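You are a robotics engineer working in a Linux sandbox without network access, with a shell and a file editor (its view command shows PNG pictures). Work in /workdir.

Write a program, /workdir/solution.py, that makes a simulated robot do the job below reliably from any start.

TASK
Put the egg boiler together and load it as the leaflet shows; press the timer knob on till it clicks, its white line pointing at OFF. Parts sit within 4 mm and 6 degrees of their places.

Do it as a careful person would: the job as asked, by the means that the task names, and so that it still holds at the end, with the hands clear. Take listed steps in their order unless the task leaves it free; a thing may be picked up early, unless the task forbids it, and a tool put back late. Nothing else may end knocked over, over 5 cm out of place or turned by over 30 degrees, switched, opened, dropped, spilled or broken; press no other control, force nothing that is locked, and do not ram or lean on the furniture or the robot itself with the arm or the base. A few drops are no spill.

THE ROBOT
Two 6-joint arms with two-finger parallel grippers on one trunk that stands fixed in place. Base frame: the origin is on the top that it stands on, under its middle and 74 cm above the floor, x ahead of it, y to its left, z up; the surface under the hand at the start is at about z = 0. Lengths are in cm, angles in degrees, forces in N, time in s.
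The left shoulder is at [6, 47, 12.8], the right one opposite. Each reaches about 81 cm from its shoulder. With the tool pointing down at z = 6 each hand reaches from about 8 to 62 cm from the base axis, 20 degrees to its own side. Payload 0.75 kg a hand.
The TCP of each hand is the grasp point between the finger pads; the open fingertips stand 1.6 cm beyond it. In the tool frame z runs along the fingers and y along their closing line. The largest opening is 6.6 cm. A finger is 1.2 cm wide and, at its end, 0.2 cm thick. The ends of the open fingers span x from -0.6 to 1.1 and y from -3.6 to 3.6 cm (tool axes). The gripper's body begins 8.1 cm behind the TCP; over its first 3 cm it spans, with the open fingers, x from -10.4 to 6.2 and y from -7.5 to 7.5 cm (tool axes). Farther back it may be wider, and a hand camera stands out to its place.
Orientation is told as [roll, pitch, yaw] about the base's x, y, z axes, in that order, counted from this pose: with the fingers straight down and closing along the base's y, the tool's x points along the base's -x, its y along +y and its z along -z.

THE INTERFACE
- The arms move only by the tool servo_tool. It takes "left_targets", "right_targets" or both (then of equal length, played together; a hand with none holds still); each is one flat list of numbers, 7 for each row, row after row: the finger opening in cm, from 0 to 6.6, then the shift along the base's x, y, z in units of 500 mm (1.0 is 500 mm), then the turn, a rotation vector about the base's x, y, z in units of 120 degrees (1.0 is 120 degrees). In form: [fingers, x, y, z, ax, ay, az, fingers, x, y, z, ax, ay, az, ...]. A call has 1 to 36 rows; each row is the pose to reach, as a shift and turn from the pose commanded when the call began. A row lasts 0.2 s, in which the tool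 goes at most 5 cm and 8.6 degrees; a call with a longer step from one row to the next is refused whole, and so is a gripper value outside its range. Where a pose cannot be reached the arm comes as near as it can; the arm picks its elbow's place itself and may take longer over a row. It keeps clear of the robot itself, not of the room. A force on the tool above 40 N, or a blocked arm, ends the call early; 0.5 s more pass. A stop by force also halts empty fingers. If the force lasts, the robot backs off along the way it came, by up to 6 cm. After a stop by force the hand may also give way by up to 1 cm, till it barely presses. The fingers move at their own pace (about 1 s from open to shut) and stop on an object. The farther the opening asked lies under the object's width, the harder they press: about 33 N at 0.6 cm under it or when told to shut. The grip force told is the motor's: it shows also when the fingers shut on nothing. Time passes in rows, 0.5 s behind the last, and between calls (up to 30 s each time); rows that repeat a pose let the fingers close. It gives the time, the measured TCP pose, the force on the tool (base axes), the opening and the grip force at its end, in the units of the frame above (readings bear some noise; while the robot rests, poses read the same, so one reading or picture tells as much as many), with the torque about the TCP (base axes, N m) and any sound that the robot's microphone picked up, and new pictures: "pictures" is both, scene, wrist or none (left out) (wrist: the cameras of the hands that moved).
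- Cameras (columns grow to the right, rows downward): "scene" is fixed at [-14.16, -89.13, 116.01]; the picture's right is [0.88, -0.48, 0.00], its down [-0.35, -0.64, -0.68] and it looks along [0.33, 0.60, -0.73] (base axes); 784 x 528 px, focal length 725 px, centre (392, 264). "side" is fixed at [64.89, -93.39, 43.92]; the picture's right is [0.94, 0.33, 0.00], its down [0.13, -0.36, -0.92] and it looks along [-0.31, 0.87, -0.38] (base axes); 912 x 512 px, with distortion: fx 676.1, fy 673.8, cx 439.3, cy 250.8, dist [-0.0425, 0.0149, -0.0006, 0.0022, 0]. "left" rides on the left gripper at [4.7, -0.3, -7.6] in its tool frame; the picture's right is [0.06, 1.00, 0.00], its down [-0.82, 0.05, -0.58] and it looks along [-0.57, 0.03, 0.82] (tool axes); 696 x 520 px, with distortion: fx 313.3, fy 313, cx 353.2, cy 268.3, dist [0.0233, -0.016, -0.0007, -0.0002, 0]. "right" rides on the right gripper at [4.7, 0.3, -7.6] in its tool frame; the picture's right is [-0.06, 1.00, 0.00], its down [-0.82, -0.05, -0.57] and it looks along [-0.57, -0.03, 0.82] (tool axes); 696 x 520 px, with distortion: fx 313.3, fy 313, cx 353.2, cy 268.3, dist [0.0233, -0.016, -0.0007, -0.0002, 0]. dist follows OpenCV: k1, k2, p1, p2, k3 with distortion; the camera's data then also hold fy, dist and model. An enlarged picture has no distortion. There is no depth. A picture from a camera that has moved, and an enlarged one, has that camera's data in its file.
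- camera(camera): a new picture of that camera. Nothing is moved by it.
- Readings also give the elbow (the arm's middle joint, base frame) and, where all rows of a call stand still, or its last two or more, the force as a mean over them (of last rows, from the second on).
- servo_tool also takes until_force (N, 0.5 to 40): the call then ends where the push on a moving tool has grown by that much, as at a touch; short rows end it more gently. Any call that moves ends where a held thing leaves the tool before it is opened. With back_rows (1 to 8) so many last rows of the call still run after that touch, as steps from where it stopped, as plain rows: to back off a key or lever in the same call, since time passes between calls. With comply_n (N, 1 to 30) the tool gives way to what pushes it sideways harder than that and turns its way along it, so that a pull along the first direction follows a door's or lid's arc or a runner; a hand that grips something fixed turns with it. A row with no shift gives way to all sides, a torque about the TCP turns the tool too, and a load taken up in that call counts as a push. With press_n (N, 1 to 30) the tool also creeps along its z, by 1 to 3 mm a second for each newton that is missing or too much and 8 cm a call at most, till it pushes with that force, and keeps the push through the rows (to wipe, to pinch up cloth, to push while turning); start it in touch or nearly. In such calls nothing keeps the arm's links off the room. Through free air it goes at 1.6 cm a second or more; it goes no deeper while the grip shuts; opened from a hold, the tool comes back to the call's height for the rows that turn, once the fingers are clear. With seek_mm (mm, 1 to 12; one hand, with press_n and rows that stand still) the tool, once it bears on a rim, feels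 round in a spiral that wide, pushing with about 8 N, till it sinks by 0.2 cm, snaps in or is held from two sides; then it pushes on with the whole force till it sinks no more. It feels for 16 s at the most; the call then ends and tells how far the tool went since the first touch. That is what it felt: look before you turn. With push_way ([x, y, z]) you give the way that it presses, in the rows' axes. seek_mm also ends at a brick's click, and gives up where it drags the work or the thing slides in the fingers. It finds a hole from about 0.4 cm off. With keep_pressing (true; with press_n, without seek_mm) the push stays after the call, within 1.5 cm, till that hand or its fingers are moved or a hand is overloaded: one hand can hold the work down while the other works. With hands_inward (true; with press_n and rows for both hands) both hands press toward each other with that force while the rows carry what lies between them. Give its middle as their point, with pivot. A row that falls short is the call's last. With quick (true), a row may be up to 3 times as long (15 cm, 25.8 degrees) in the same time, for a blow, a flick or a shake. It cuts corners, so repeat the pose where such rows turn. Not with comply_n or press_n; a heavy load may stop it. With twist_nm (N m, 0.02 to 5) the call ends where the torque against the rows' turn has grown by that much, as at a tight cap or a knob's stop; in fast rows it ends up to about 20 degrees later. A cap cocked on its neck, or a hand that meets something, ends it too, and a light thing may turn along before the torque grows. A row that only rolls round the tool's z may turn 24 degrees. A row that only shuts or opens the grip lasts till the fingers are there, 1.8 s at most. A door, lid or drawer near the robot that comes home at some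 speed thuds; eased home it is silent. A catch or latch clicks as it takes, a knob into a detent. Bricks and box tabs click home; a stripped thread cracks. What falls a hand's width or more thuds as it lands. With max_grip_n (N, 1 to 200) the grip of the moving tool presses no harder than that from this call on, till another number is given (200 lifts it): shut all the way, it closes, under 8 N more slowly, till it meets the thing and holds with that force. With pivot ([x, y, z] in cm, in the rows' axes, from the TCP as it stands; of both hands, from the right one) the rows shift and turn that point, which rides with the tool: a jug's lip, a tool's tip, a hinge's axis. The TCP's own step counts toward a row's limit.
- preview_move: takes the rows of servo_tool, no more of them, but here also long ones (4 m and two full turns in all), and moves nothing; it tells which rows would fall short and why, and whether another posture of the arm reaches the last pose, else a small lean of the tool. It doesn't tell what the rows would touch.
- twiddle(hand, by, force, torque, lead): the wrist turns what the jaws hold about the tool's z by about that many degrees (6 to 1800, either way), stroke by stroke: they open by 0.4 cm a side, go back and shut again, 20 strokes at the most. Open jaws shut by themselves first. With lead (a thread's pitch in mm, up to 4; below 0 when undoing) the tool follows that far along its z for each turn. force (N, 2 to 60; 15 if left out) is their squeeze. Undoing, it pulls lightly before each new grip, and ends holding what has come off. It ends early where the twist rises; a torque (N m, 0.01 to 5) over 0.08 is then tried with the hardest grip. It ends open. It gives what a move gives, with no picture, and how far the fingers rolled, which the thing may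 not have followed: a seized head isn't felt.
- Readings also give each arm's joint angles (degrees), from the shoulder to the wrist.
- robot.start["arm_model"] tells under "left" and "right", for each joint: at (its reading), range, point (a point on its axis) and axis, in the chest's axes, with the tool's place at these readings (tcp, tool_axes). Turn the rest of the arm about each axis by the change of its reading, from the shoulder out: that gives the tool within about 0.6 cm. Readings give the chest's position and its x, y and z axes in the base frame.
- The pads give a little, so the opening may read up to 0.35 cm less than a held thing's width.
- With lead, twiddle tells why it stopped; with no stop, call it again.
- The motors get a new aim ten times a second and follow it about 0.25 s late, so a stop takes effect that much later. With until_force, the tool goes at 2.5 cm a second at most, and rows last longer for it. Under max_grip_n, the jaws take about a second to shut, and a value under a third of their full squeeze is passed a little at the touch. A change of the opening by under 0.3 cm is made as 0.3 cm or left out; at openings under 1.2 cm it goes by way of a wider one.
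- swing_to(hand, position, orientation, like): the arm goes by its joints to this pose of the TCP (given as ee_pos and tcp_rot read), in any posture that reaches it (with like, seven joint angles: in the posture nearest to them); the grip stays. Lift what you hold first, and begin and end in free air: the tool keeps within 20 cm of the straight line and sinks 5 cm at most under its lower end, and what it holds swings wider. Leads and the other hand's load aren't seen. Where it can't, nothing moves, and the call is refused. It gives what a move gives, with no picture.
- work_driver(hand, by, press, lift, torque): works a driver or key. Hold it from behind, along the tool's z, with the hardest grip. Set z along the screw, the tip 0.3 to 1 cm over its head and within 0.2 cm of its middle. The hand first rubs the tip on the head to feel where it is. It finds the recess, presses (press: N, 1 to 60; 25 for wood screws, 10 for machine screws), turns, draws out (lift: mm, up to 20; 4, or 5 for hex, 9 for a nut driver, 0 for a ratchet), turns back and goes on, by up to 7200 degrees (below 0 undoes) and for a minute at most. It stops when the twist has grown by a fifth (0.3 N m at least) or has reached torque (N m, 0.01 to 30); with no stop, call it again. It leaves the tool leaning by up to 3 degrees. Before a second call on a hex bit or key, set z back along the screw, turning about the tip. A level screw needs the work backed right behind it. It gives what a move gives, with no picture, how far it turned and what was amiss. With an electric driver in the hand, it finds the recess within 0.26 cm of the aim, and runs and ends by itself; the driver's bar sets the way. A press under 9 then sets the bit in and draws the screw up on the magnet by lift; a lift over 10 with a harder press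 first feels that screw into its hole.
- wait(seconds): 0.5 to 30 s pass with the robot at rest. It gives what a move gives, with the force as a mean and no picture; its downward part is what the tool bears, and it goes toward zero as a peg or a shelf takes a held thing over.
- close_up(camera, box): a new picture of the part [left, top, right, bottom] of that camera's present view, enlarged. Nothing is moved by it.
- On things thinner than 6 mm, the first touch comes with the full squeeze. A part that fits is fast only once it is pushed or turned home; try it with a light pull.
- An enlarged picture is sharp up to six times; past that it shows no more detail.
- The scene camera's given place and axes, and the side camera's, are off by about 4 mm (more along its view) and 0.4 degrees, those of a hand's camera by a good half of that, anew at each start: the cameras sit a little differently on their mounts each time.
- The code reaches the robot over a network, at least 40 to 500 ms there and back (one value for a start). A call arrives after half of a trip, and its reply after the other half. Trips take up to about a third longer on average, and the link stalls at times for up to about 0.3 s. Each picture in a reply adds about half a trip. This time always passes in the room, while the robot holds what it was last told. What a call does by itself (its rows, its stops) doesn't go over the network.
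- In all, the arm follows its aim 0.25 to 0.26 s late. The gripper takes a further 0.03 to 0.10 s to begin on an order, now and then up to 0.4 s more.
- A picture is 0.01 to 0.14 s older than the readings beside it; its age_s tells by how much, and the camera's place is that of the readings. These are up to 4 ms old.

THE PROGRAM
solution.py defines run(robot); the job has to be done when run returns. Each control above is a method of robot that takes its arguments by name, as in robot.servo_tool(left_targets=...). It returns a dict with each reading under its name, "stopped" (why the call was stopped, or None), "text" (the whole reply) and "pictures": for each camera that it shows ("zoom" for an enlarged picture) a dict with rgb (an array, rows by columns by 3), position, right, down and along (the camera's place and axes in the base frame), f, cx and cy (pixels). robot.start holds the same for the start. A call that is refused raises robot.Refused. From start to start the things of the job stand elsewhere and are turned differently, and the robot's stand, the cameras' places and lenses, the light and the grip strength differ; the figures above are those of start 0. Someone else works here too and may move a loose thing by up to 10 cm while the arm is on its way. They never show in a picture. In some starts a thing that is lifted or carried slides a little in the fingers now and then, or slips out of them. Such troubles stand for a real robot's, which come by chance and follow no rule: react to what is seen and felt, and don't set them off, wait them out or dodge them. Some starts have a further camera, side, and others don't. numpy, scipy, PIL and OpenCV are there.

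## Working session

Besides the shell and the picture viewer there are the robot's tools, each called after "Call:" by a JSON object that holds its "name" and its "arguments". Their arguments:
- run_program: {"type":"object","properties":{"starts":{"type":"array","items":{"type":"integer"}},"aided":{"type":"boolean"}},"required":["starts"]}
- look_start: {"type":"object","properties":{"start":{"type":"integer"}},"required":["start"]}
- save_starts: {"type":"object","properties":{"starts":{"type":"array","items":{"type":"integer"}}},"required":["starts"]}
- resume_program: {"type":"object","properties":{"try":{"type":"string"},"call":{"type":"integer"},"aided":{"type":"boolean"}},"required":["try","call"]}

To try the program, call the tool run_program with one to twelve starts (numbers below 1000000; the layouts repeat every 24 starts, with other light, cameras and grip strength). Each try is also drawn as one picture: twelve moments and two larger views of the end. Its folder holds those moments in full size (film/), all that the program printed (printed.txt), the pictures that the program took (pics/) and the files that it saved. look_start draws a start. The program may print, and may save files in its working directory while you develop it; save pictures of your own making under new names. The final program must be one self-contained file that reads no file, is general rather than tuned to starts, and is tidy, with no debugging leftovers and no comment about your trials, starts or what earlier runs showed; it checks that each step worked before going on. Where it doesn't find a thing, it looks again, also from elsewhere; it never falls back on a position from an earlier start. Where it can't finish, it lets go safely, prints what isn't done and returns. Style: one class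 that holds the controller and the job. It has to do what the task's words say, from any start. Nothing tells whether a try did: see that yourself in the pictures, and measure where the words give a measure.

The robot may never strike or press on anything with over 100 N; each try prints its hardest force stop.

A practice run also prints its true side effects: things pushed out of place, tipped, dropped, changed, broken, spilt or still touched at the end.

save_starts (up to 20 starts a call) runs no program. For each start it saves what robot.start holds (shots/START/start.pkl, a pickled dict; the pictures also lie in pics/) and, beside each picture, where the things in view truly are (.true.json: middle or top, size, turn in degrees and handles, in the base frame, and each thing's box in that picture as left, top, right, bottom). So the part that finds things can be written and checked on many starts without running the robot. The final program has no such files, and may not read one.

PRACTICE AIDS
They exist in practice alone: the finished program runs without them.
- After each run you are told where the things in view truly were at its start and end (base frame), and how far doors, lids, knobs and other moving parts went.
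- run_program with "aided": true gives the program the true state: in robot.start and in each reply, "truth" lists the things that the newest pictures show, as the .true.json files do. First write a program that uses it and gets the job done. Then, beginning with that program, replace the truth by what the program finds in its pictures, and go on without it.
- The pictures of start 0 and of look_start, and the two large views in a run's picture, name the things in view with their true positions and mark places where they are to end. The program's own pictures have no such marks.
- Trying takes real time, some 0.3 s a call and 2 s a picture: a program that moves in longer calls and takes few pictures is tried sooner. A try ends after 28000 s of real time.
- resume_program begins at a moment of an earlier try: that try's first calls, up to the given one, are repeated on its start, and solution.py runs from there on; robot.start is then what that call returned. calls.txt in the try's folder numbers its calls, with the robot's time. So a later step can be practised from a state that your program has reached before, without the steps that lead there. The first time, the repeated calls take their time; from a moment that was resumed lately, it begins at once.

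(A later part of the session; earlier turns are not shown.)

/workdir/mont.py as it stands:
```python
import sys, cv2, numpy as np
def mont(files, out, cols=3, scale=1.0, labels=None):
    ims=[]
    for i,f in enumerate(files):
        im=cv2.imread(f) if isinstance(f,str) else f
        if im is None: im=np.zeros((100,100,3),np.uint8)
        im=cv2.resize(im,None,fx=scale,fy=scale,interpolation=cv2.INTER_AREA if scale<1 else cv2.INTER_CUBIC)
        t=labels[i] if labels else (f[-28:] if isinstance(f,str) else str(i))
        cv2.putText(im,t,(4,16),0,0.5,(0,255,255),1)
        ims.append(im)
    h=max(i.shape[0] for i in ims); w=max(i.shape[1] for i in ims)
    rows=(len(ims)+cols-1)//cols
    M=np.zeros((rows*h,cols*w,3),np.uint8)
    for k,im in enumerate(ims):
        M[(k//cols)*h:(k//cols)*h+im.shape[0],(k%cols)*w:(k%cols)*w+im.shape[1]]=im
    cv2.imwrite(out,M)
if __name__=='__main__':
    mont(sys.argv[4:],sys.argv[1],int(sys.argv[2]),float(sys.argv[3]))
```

View /workdir/view/b.png

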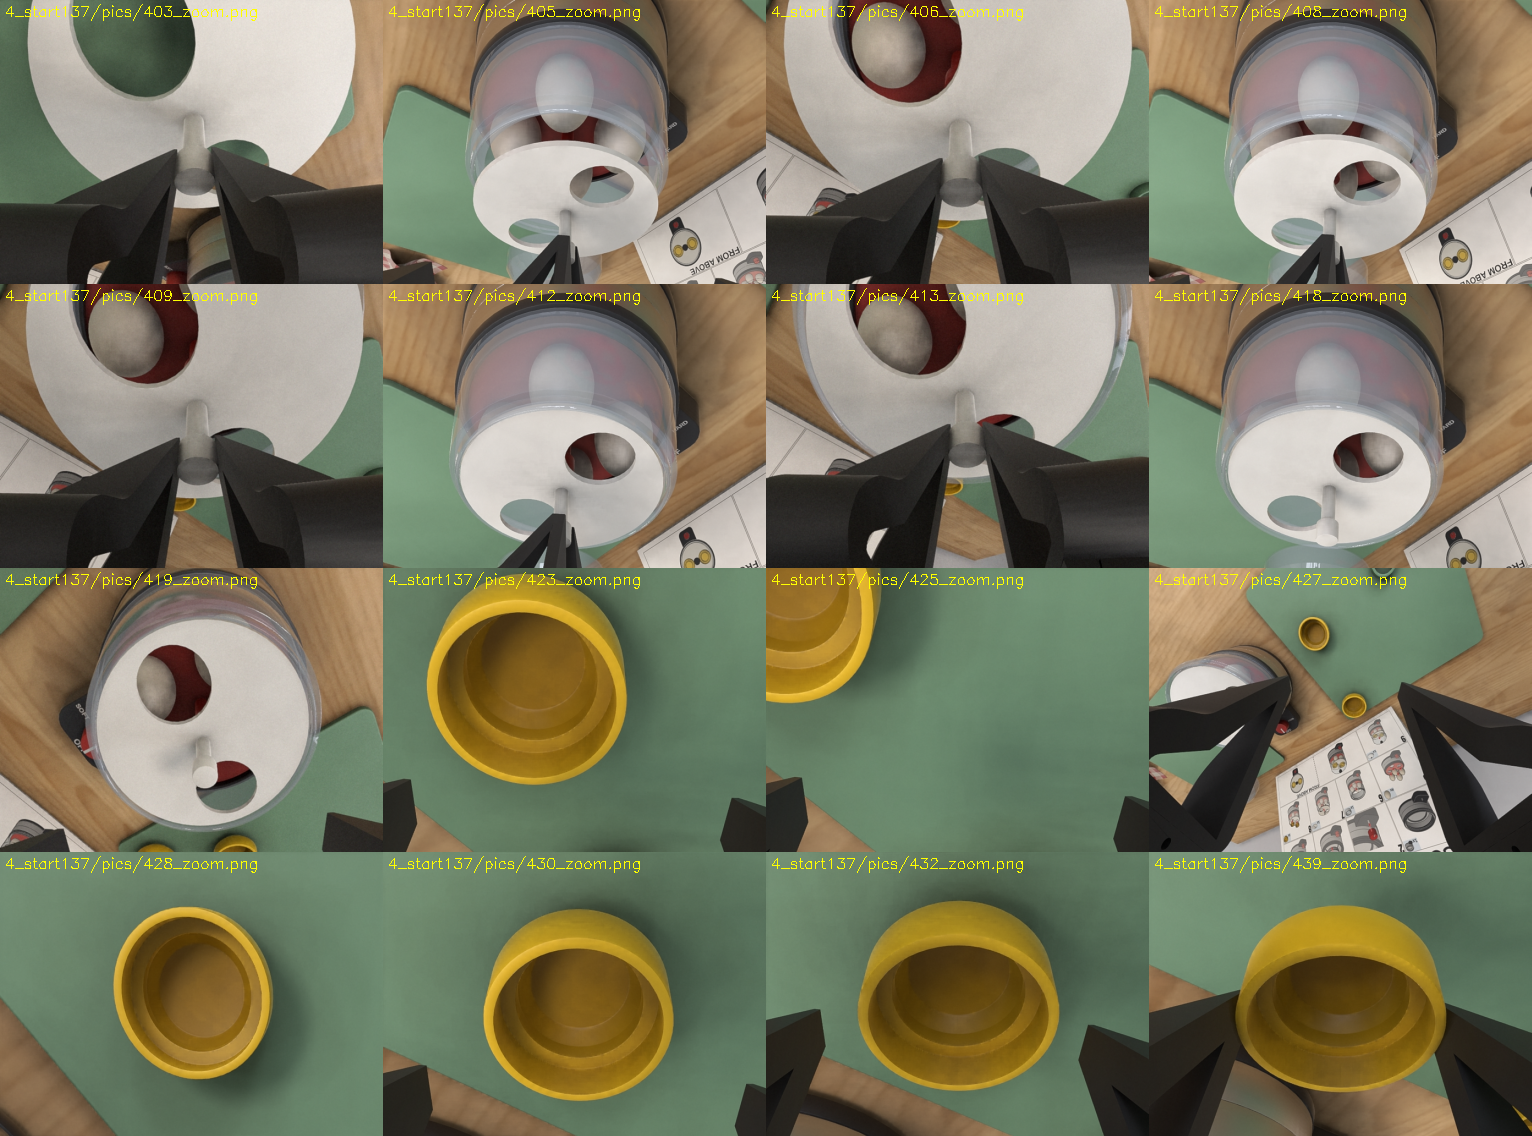

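```bash
cd /workdir && P=runs/034_start137/pics; python3 mont.py view/b.png 4 0.55 $(for n in 445 446 448 449 451 453 457 459 460 462 463 466; do echo $P/${n}_zoom.png; done); ls $P | grep png | cut -d_ -f1 | sed -n '150,175p' | tr '\n' ' '; grep close_up runs/034_start137/calls.txt | awk '{print $1":"$2}' | sed -n '150,175p' | tr '\n' ' '; for n in 439 445 446; do cat $P/${n}_zoom.json | tr -d ' \n' | cut -c1-250; echo; done
```

```text
396 403 405 406 408 409 412 413 418 419 423 425 427 428 430 432 439 445 446 448 449 451 453 457 459 460 366:615.8 367:616.3 370:619.1 371:619.6 376:626.7 377:627.2 380:635.7 382:639.5 384:642.8 385:643.2 387:648.9 389:650.9 396:659.6 401:669.6 402:670.2 404:672.8 405:673.2 407:679.5 409:681.5 413:687.5 415:693.4 416:693.8 418:695.9 419:696.3 422:700.5 423:700.8 {"position":[29.96,23.65,13.06],"right":[0.881,0.4726,0.0221],"down":[0.2672,-0.5356,0.8011],"along":[0.3905,-0.6999,-0.5981],"f":629.0,"cx":340.3,"cy":395.2,"age_s":0.123}

{"position":[25.65,19.07,40.53],"right":[0.8447,0.535,0.0098],"down":[0.3681,-0.5942,0.7151],"along":[0.3884,-0.6005,-0.699],"f":305.6,"cx":353.4,"cy":266.6,"age_s":0.111}

{"position":[25.65,19.07,40.55],"right":[0.8448,0.535,0.0098],"down":[0.3679,-0.5939,0.7155],"along":[0.3886,-0.6009,-0.6986],"f":1576.8,"cx":141.4,"cy":1179.1,"age_s":0.119}
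```

View /workdir/view/b.png

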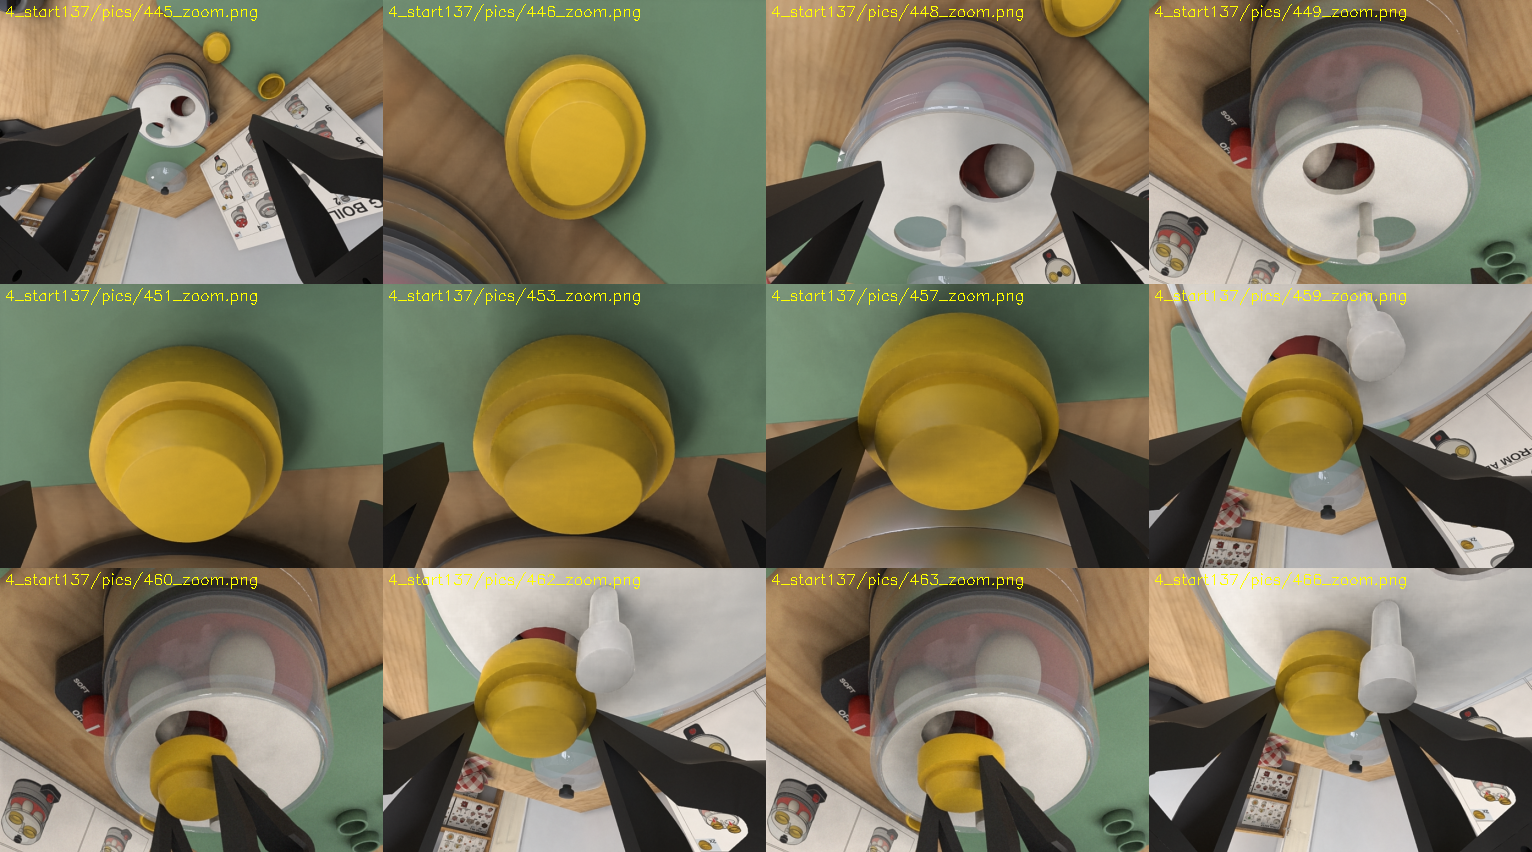

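```bash
cd /workdir; cmp solution.py sol_034.py && cmp core.py sol_034.py && echo same; wc -l solution.py; ls; ls runs | tail -30
```

```text
same
1454 solution.py
__pycache__
a.py
c_.py
core.py
core_v1.py
core_v10.py
core_v11.py
core_v2.py
core_v3.py
core_v4.py
core_v5.py
core_v6.py
core_v7.py
core_v8.py
core_v9.py
dev.py
dg.py
e028.txt
e2.py
e3.py
ed.py
eggfit.py
eggs.pkl
err.pkl
exp1.py
exp_drop.py
fin.py
fr.py
fr2.py
m1.py
m2.py
m3.py
m4.py
m5.py
m6.py
m7.py
meas.py
mont.py
ov.py
p_.py
pics
rep.py
replay.py
res2.py
resid.py
runs
shots
sol_028.py
sol_034.py
solution.py
start0
summ.py
t1.py
t2.py
t3.py
t4.py
t5.py
t6.py
t7.py
truth.py
v0.py
v1.py
view
x1.py
032_start111
032_start112
032_start114
032_start116
032_start119
032_start97
033_start120
033_start121
033_start122
033_start123
033_start124
033_start125
033_start126
033_start127
033_start128
033_start129
033_start130
033_start131
034_start132
034_start133
034_start134
034_start135
034_start136
034_start137
034_start138
034_start139
034_start140
034_start141
034_start142
034_start143
```

```bash
cd /workdir; sed -n 1,420p solution.py
```

```text
"""Assemble and load the egg boiler as its leaflet shows.

Every part has a model of its shape. Its outline is fitted to the cameras' pictures in one Kalman
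filter that also learns the arms' joint offsets and the cameras' mounts. Grasps are chosen by reach
and clearance, and each part is looked at again once it has been let go.
Lengths are in cm and angles in radians unless they are written with DEG.
"""
import heapq
import re
from collections import Counter, namedtuple
from contextlib import suppress
from functools import lru_cache, partial

import cv2
import numpy as np
from scipy.spatial import ConvexHull
from scipy.spatial.transform import Rotation

DEG = np.pi / 180
HANDS = ("left", "right")
JOINT_AXES = (2, 1, 1, 2, 1, 2)


# ---------------------------------------------------------------- rigid motions (4 x 4, stackable)

def rigid(shift=(0, 0, 0), turn=(0, 0, 0)):
    shift, turn = np.broadcast_arrays(np.asarray(shift, float), np.asarray(turn, float))
    T = np.zeros(shift.shape[:-1] + (4, 4))
    T[..., :3, :3] = Rotation.from_rotvec(turn.reshape(-1, 3).copy()).as_matrix().reshape(T[..., :3, :3].shape)
    T[..., :3, 3], T[..., 3, 3] = shift, 1
    return T


def about(axis, angle):
    return rigid(turn=np.multiply.outer(angle, np.eye(3)[axis]))


def along(axis, length):
    return rigid(np.multiply.outer(length, np.eye(3)[axis]))


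def turn_of(T):
    return Rotation.from_matrix(T[..., :3, :3].reshape(-1, 3, 3)).as_rotvec().reshape(T.shape[:-2] + (3,))


def moved(T, points):
    return points @ T[..., :3, :3].swapaxes(-1, -2) + T[..., None, :3, 3]


def lean_of(T):
    return np.arctan2(norm(T[..., :2, 2]), T[..., 2, 2])


def adjoint(T):
    """Turns a twist (turn, shift) in the frame T into one in T's parent."""
    R = T[:3, :3]
    return np.block([[R, 0 * R], [np.cross(T[:3, 3], R.T).T, R]])


def norm(vectors):
    return np.linalg.norm(vectors, axis=-1)


def unit(vectors):
    return vectors / (norm(vectors)[..., None] + 1e-12)


inv = np.linalg.inv


# ---------------------------------------------------------------- shapes

# Weights on the log of (red, green, blue, the least of them, the most) that rise where a picture
# passes onto a thing of that colour.
COLOURS = {"red": (1, -1, 0, 0, 0), "yellow": (.5, .5, -1, 0, 0), "white": (.3, -.6, .3, 1, -.55),
           "black": (-.4, -.35, -.25, 0, 0), "steel": (-.1, -.5, 1, 0, 0), "haze": (0, 0, 1, 0, 0)}
WEIGHTS = np.array(list(COLOURS.values()))
WHITE = list(COLOURS).index("white")
CELL = 0.025


def channels(rgb):
    return np.log(np.dstack([rgb, rgb.min(-1), rgb.max(-1)]) + 12)


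def band(r0, r1, z0, z1):
    return [(r0, z0), (r1, z0), (r1, z1), (r0, z1)]


def solid(profile, colour=None, at=(0, 0), half=(0, 0), kind="opaque", lowest=-9, key=False):
    """An (r, z) profile swept round a point, or round a rectangle with the half sides `half`.

    It holds a distance table and samples of its edges with the normals of the faces that meet there.
    kind is opaque, clear, hole (cuts the solids before it) or mark (an outline without a body).
    Edges under `lowest` are left out. A key solid is one that shows how its part is turned.
    """
    profile, at, half = np.array(profile, float), np.array(at, float), np.array(half, float)
    count = 96 if profile[:, 0].max() > 3 else 48
    angle = np.arange(count + 1) * 2 * np.pi / count
    facet = np.c_[np.cos(angle), np.sin(angle)]
    out = unit(facet[1:] + facet[:-1])
    core = at + np.sign(out) * half
    rim, rim_out = core, out
    if half.any():
        for side in facet[:-1:count // 4].round():
            across = np.array([-side[1], side[0]])
            offsets = np.linspace(-1, 1, 30)[:, None] * across * half
            rim, rim_out = np.r_[rim, at + side * half + offsets], np.r_[rim_out, side + 0 * offsets]
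    step = np.roll(profile, -1, 0) - profile
    normal = unit(np.c_[step[:, 1], -step[:, 0]])

    def swept(rz, directions, origin=0):
        return np.c_[origin + rz[0] * directions, np.full(len(directions), rz[1])]

    edges = []
    for i, corner in enumerate(profile):
        if corner[0] > 0 and (kind != "hole" or corner[0] == profile[:, 0].min()):
            edges.append((swept(corner, rim_out, rim), swept(normal[i - 1], rim_out), swept(normal[i], rim_out)))
        if normal[i, 0] > 0.05 and kind != "hole":
            pieces = int(norm(step[i]) / 0.25) + 1
            edges += [(swept(corner + (k + 0.5) / pieces * step[i], out, core), swept(normal[i], facet[:-1]),
                       swept(normal[i], facet[1:])) for k in range(pieces)]
    edges = np.concatenate(edges, axis=1)
    low = np.array([-3, profile[:, 1].min() - 3])
    filled = np.zeros(((profile.max(0) + 3 - low) / CELL).astype(int)[::-1], np.uint8)
    for mirror in (1, -1):
        cv2.fillPoly(filled, [((profile * (mirror, 1) - low) / CELL).round().astype(np.int32)], 1)
    table = CELL * (cv2.distanceTransform(1 - filled, cv2.DIST_L2, 0) - cv2.distanceTransform(filled, cv2.DIST_L2, 0))
    colour = list(COLOURS).index(colour) if colour else -1
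    return {"colour": colour, "kind": kind, "key": key, "at": at, "half": half, "low": low, "table": table,
            "bore": profile[:, 0].min(), "edges": edges[:, edges[0, :, 2] > lowest]}


def distance(body, points):
    """From points to a solid, negative inside; a hole has its bore for an inside. True up to 3 cm."""
    r = norm(np.maximum(np.abs(points[..., :2] - body["at"]) - body["half"], 0))
    if body["kind"] == "hole":
        return r - body["bore"]
    rows, columns = body["table"].shape
    return body["table"][np.clip((points[..., 2] - body["low"][1]) / CELL + 0.5, 0, rows - 1).astype(int),
                         np.minimum((r - body["low"][0]) / CELL + 0.5, columns - 1).astype(int)]


def shape(solids, circles, turns=1, **more):
    """A part: its solids, the (radius, height, colour, sign) circles by which it is first spotted,
    and how many of its turns about z look alike (0: all of them)."""
    points = np.concatenate([s["edges"][0] for s in solids])
    hull = points[ConvexHull(points).vertices]
    hull = hull[np.unique((hull / 0.8).round(), axis=0, return_index=True)[1]]
    middle = (points.min(0) + points.max(0)) / 2
    return {"solids": solids, "circles": circles, "turns": turns, "hull": hull, "middle": middle,
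            "radius": norm(points - middle).max(), **more}


def holes(places, bore, colour):
    return [solid(band(bore, bore + 1, 0, .4), colour, place, kind="hole", key=True) for place in places]


def post(top, colour=None):
    return solid([(0, .4), (.5, .4), (.5, top - 1.3), (.8, top - 1.3), (.8, top), (0, top)], colour)


EGG_HOLES = [(3.1, 3.1), (3.1, -3.1), (-3.1, -3.1), (-3.1, 3.1)]
CUP_HOLES = [(0, 4.1), (0, -4.1)]
EGG = [(2.15 * np.sin(a) * (1 + .11 * np.cos(a)), -2.85 * np.cos(a)) for a in np.linspace(0, np.pi, 33)]
# Directions spread evenly over the sphere, among which an egg's axis is sought.
AXES = np.array([(np.sqrt(1 - z * z) * np.cos(2.39996 * i), np.sqrt(1 - z * z) * np.sin(2.39996 * i), z)
                 for i, z in enumerate(np.linspace(-1, 1, 4000))])

# Origins lie under the middle of each part, an egg's at its middle. The base's x points at OFF.
SHAPES = {
    "base": shape([
        solid([(6.67, 6.2), (8.35, 6.2), (8.35, 7), (7.65, 7), (7.65, 7.8), (7.45, 7.8), (7.45, 7), (6.67, 7)],
              "black"),
        solid(band(4.78, 5.25, 4, 4.37), "black"),
        solid([(0, 0), (8.28, 0), (8.28, 6.1), (6.9, 6.1), (6.9, 3.95), (0, 3.95)]),
        solid(band(0, 1.8, 0, 3.1), "black", (9.5, 0), (2.15, 1.65), lowest=.2, key=True)],
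        [(8.35, 6.6, "black", 1), (6.67, 6.4, "black", -1), (4.78, 3.4, "black", -1)]),
    "knob": shape([solid([(0, 0), (1.4, 0), (1.365, 1.78), (0, 1.78)], "red"),
                   solid(band(0, .02, 1.78, 1.8), "white", (.66, 0), (.67, .11), "mark", key=True)],
                  [(1.4, 1.1, "red", 1)]),
    "dish": shape([solid(band(0, 4.6, 1.56, 1.6), "steel", kind="mark"),
                   solid([(0, 0), (4.6, 0), (4.6, 1.5), (4.5, 1.5), (4.5, .1), (0, .1)])], [(4.6, 1.6, "steel", 1)], 0),
    "egg rack": shape([solid(band(0, 7.27, 0, .4), "red"), *holes(EGG_HOLES, 1.74, "red"), post(5.2, "red")],
                      [(7.2, .3, "red", 1)], 4),
    "egg": shape([solid(EGG, "white")], [(2.3, 2.4, "white", 1)], 0),
    "ring": shape([solid([(7.9, 0), (8.15, 0), (8.15, 6), (7.65, 6), (7.65, 6.8), (7.45, 6.8), (7.45, 6), (6.7, 6),
                          (6.7, 5.7), (7.9, 5.7)], "haze", kind="clear")],
                  [(6.7, 5.8, "haze", -1), (8.15, 5.8, "haze", 1)], 0),
    "cup rack": shape([solid(band(0, 7.24, 0, .4), "white"), *holes(CUP_HOLES, 2.34, "white"), post(4.6)],
                      [(7.2, .3, "white", 1)], 2),
    "cup": shape([solid(band(0, 2.8, 1.3, 2.8), "yellow"),
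                  solid([(0, 0), (1.5, 0), (2.1, .6), (2.1, 1.3), (0, 1.3)], "yellow", lowest=.9)],
                 [(2.8, 2.1, "yellow", 1)], 0),
    "lid": shape([solid([(0, 0), (8.15, 0), (8.15, 2.6), (7, 4.6), (3.8, 6.1), (0, 6.12)], "haze", kind="clear"),
                  solid([(0, 6.12), (.9, 6.12), (.9, 7.15), (1.5, 7.15), (1.5, 8.32), (0, 8.4)], "black")],
                 [(1.5, 7.7, "black", 1), (8.15, 1.5, "haze", 1)], 0),
}
PARTS = ["base", "knob", "dish", "egg rack", "egg 1", "egg 2", "egg 3", "egg 4", "ring", "cup rack",
         "cup 1", "cup 2", "lid"]
PROBES = [(0, 0), (0, 0), (.15, .15), (-.15, -.15), (.15, -.15), (-.15, .15)]  # offsets for a part that catches
BOARD = 0.8
SWELL = 0.5
Setback = RuntimeError  # a step did not work; the job recovers and tries again


def kind_of(name):
    return name.rstrip(" 1234")


def parts_of(kind):
    return [name for name in PARTS if kind_of(name) == kind]


def other_of(hand):
    return HANDS[hand == "left"]


# The gripper in its tool frame, as convex blocks; the fingers' y counts from their pads.
FINGER = [[(x, y, 1.6) for x in (-.08, .9) for y in (0, .17)]
          + [(-2, .5, -3), (2.4, .5, -3), (-1.9, 2.8, -3), (1.9, 2.8, -3)],
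          [(x, y, z) for x, z in ((-2, -3), (2.3, -2.6), (3.1, -3.3), (3.1, -4.6), (-2.6, -4.3), (-2, -7.5), (2, -7.5))
           for y in (.5, 2.9)]]
TIP = np.array([.41, 0, 1.6])
BODY = [[(x, y, z) for x in xs for y in (-wide, wide) for z in zs] for xs, wide, zs in (
    ((-2.3, 2.3), 7.5, (-7.2, -10.2)), ((2.3, 6.2), 1.2, (-6.6, -8.9)), ((-10.8, -3), 2.8, (-9.2, -14)),
    ((-3.5, 3.2), 3.2, (-10, -22)))]


def gripper_blocks(opening):
    return [(np.array(block) + (0, opening / 2, 0)) * (1, side, 1) for block in FINGER for side in (1, -1)] + [
        np.array(block, float) for block in BODY]


@lru_cache
def gripper_cloud(opening):
    """Points on the gripper's edges; the two fingertips come first."""
    lines = [np.linspace(block[a], block[b], int(norm(block[a] - block[b]) / (.5 if i < 2 else 1.3)) + 2)
             for i, block in enumerate(gripper_blocks(opening))
             for a, b in {tuple(sorted(face[[k, k - 1]])) for face in ConvexHull(block).simplices for k in range(3)}]
    return np.unique(np.concatenate(lines).round(1), axis=0)


# How each kind is gripped: at (r, z), with the fingertips `reach` beyond that and, given room, `deeper`
# still; the width there, the openings to come and to go with, the squeeze (N), the most that the tool may
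# lean (degrees), the heights over its seat from which the part comes down and at which it enters, and
# how far it is carried in a row.
Grip = namedtuple("Grip", "r z reach deeper width come go force lean above enters pace")
GRIPS = {
    "knob": Grip(0, 1.2, .5, .2, 2.8, 4, 3.5, 200, 45, 3, 1.2, 3),
    "dish": Grip(4.55, 1.35, .35, .5, .1, 1.3, .6, 200, 20, 5, .9, 3),
    "egg rack": Grip(0, 4.55, .5, .7, 1.6, 6.6, 4, 200, 45, 3.5, 1.3, 3),
    "egg": Grip(0, -.3, .8, .6, 4.3, 6.5, 5.4, 19, 55, 4, .9, 1.6),
    "ring": Grip(7.42, 5.85, .8, .6, 1.45, 4, 2.8, 200, 35, 7, 1.3, 3),
    "cup rack": Grip(0, 3.95, .5, .7, 1.6, 6.6, 4, 200, 50, 3.5, 1.3, 3),
    "cup": Grip(0, 2.15, .4, .3, 5.6, 6.6, 6.6, 12, 45, 3.5, 1.4, 2),
    "lid": Grip(0, 7.75, .5, .6, 3, 6.6, 5, 200, 55, 6, 1.3, 3),
}

# What each kind rests on in the end, and where.
SEATS = {"knob": ("base", [(10.83, 0, 3.02)]), "dish": ("base", [(0, 0, 4)]), "egg rack": ("base", [(0, 0, 7)]),
         "egg": ("egg rack", [(*hole, 2.2) for hole in EGG_HOLES]), "ring": ("base", [(0, 0, 7)]),
         "cup rack": ("ring", [(0, 0, 6)]), "cup": ("cup rack", [(*hole, -.9) for hole in CUP_HOLES]),
         "lid": ("ring", [(0, 0, 6)])}


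class EggBoilerJob:
    """The controller of both arms and the job that they do."""

    def __init__(self, robot):
        self.robot = robot
        model = robot.start["arm_model"]
        self.shoulder = {h: np.add(model[h]["point"][1], robot.start["chest position"]) for h in HANDS}
        joints = np.array([model["left"]["point"][j] for j in (1, 3, 5)] + [model["left"]["tcp"]])
        self.links = norm(np.diff(joints, axis=0))
        self.limits = DEG * np.array([(-170, 170), (-90, 78), (22, 163), (-168, 168), (16, 121), (-168, 168)])
        self.sag, self.play = DEG * np.array([(0, -1.1, -.6, 0, 0, 0), (.3, .7, .4, .12, .12, .3)])
        self.stiffness = np.array([4300, 26500, 22700, 1040, 3710, 1040])  # N cm for each radian
        self.slack = {h: np.zeros(6) for h in HANDS}
        self.opening = {h: 6.6 for h in HANDS}
        self.begun, self.done, self.gaps, self.surveys, self.tried = set(), set(), {}, 0, []
        self.tries, self.clicked, self.hand, self.source = Counter(), False, "left", None
        self.reading = robot.start
        self.joints = {h: self.read_joints(h) for h in HANDS}
        self.lens = {name: robot.start["pictures"][name] for name in HANDS}

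        # The filter: six errors (turn, shift) for each frame, and for each arm's joint offsets.
        frames = list(HANDS) + [c + " camera" for c in self.lens] + PARTS
        self.slot = {n: slice(6 * i, 6 * i + 6) for i, n in enumerate(frames + [h + " joints" for h in HANDS])}
        self.cov = np.eye(6 * len(self.slot))
        self.offset = {h: np.zeros(6) for h in HANDS}
        self.parent, self.local, self.votes = {}, {}, {}
        for hand in HANDS:
            self.put(hand, rigid(), None, .2 * DEG, .1)
            self.cov[self.slot[hand + " joints"], self.slot[hand + " joints"]] = np.diag(
                (DEG * np.array([2, 1, 1.2, 3.5, 2, 3.5])) ** 2)
        for name, lens in self.lens.items():
            T = rigid(lens["position"])
            T[:3, :3] = np.transpose([lens["right"], lens["down"], lens["along"]])
            self.put(name + " camera", rigid(T[:3, 3], turn_of(T)), name, .4 * DEG, .4)

    # ------------------------------------------------------------ kinematics

    def chain(self, hand, q):
        """The frames of the six joints and of the tool, for angles (heading, upper arm's lean, elbow,
        forearm's roll, wrist's bend, tool's roll)."""
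        upper, fore, tool = self.links
        frames = [rigid(self.shoulder[hand])]
        for i, (axis, length) in enumerate(zip(JOINT_AXES, (0, upper, 0, fore, 0, tool))):
            frames.append(frames[-1] @ about(axis, q[..., i]) @ along(2, length))
        return frames

    def angles(self, hand, T, least=0):
        """Joint angles for tool poses, with the wrist bent forward and the elbow up and bent by `least` or more."""
        upper, fore, tool = self.links
        wrist = T[..., :3, 3] - tool * T[..., :3, 2] - self.shoulder[hand]
        span = norm(wrist)
        heading = np.arctan2(wrist[..., 1], wrist[..., 0])
        elbow = np.arccos(np.clip((span ** 2 - upper ** 2 - fore ** 2) / (2 * upper * fore), -1, np.cos(least)))
        lean = np.arccos(wrist[..., 2] / span) - np.arctan2(fore * np.sin(elbow), upper + fore * np.cos(elbow))
        R = inv(about(2, heading) @ about(1, lean + elbow)) @ T
        return np.stack([heading, lean, elbow, np.arctan2(R[..., 1, 2], R[..., 0, 2]),
                         np.arccos(np.clip(R[..., 2, 2], -1, 1)), np.arctan2(R[..., 2, 1], -R[..., 2, 0])], -1)

    def read_joints(self, hand):
        turn = Rotation.from_euler("xyz", self.reading[hand + "_tcp_rot"], degrees=True).as_rotvec()
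        return self.angles(hand, rigid(self.reading[hand + "_ee_pos"], turn) @ about(1, np.pi))

    def solve(self, hand, T):
        """The joint readings at which the tool truly stands at T. The elbow never straightens, or it might flip."""
        return self.angles(hand, T @ inv(self.local[hand]), 19 * DEG) - self.offset[hand]

    def strain(self, hand, T, roughly=False):
        """How awkward poses are for the arm; infinite where it cannot take them. Those that it needs to
        take only roughly may lie beyond its reach."""
        q = self.solve(hand, T)
        room = np.minimum(q - self.limits[:, 0], self.limits[:, 1] - q)
        cost = np.maximum(1 - room / (DEG * np.array([20, 10, 20, 20, 15, 20])), 0) ** 2 @ (1, 1, 2, 1, 1, 1)
        allowed = (room > 0) | roughly & (np.arange(6) == 2) & (q < np.pi / 2)
        return np.where(allowed.all(-1), cost + .05 * (q[..., [3, 5]] ** 2).sum(-1), np.inf)

    # ------------------------------------------------------------ the filter

    def pose(self, name):
        if name in HANDS:
            return self.tool_poses(name, self.joints[name])
        return self.pose(self.parent[name]) @ self.local[name] if self.parent[name] else self.local[name]

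    def twists(self, name):
        """How each of the filter's errors moves that frame."""
        S = self.twists(self.parent[name]) if self.parent[name] else np.zeros((6, len(self.cov)))
        S[:, self.slot[name]] = adjoint(self.pose(name))
        if name in HANDS:
            frames = self.chain(name, self.joints[name] + self.offset[name])
            S[:, self.slot[name + " joints"]] = np.transpose(
                [adjoint(T)[:, axis] for T, axis in zip(frames, JOINT_AXES)])
        return S

    def put(self, name, T, parent, turn, shift, pivot=(0, 0, 0)):
        """Set a frame anew, unsure by `turn` about `pivot` and by `shift`, in its own axes."""
        self.parent[name], self.local[name] = parent, inv(self.pose(parent)) @ T if parent else T
        self.cov[self.slot[name]] = self.cov[:, self.slot[name]] = 0
        self.loosen(name, turn, shift, pivot)

    def loosen(self, name, turn, shift, pivot=(0, 0, 0)):
        spread = adjoint(rigid(pivot)) * np.r_[np.broadcast_to(turn, 3), np.broadcast_to(shift, 3)]
        self.cov[self.slot[name], self.slot[name]] += spread @ spread.T

    def nudge(self, change):
        for name, T in self.local.items():
            self.local[name] = T @ rigid(change[self.slot[name]][3:], change[self.slot[name]][:3])
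        for hand in HANDS:
            self.offset[hand] = self.offset[hand] + change[self.slot[hand + " joints"]]

    def snapshot(self):
        return tuple(part.copy() for part in (self.parent, self.local, self.offset, self.votes, self.cov))

    def restore(self, state):
        self.parent, self.local, self.offset, self.votes, self.cov = (part.copy() for part in state)

    def known(self):
        """The parts whose poses are known, with those of all that they rest on."""
        names = []
        for name in PARTS:
            if name in self.local and self.parent[name] in (None, *HANDS, *names):
                names.append(name)
        return names

    def carried(self, name):
        return name in HANDS or bool(self.parent[name]) and self.carried(self.parent[name])

    def forget(self, name):
        self.local.pop(name, None)
        self.votes.pop(name, None)

    def middle(self, name):
        return moved(self.pose(name), SHAPES[kind_of(name)]["middle"][None])[0]

    # ------------------------------------------------------------ seeing

    def project(self, view, points):
        """Pixels and depths of points in the base frame."""
        seen = moved(inv(self.pose(view["frame"])), points)
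        depth = np.maximum(seen[..., 2], .1)
        return seen[..., :2] / depth[..., None] * view["f"] + (view["cx"] - .5, view["cy"] - .5), depth

    def picture(self, camera, points=None, margin=1.5):
        """A picture enlarged round these points, or of the whole view; None if they lie outside it."""
        size = np.array(self.lens[camera]["rgb"].shape[1::-1])
        low, high = np.zeros(2), size
        if points is not None:
            pixels, depth = self.project({**self.lens[camera], "frame": camera + " camera"}, points)
            pad = margin * self.lens[camera]["f"] / depth.mean()
            low, high = np.maximum(pixels.min(0) - pad, 0), np.minimum(pixels.max(0) + pad, size)
            if (high - low < pad).any():
                return None
            half = size / 2 * max(((high - low) / size).max(), 1 / 5)
            centre = np.clip((low + high) / 2, half, size - half)
            low, high = centre - half, centre + half
        reply = self.robot.close_up(camera=camera, box=[int(round(c)) for c in (*low, *high)])
```

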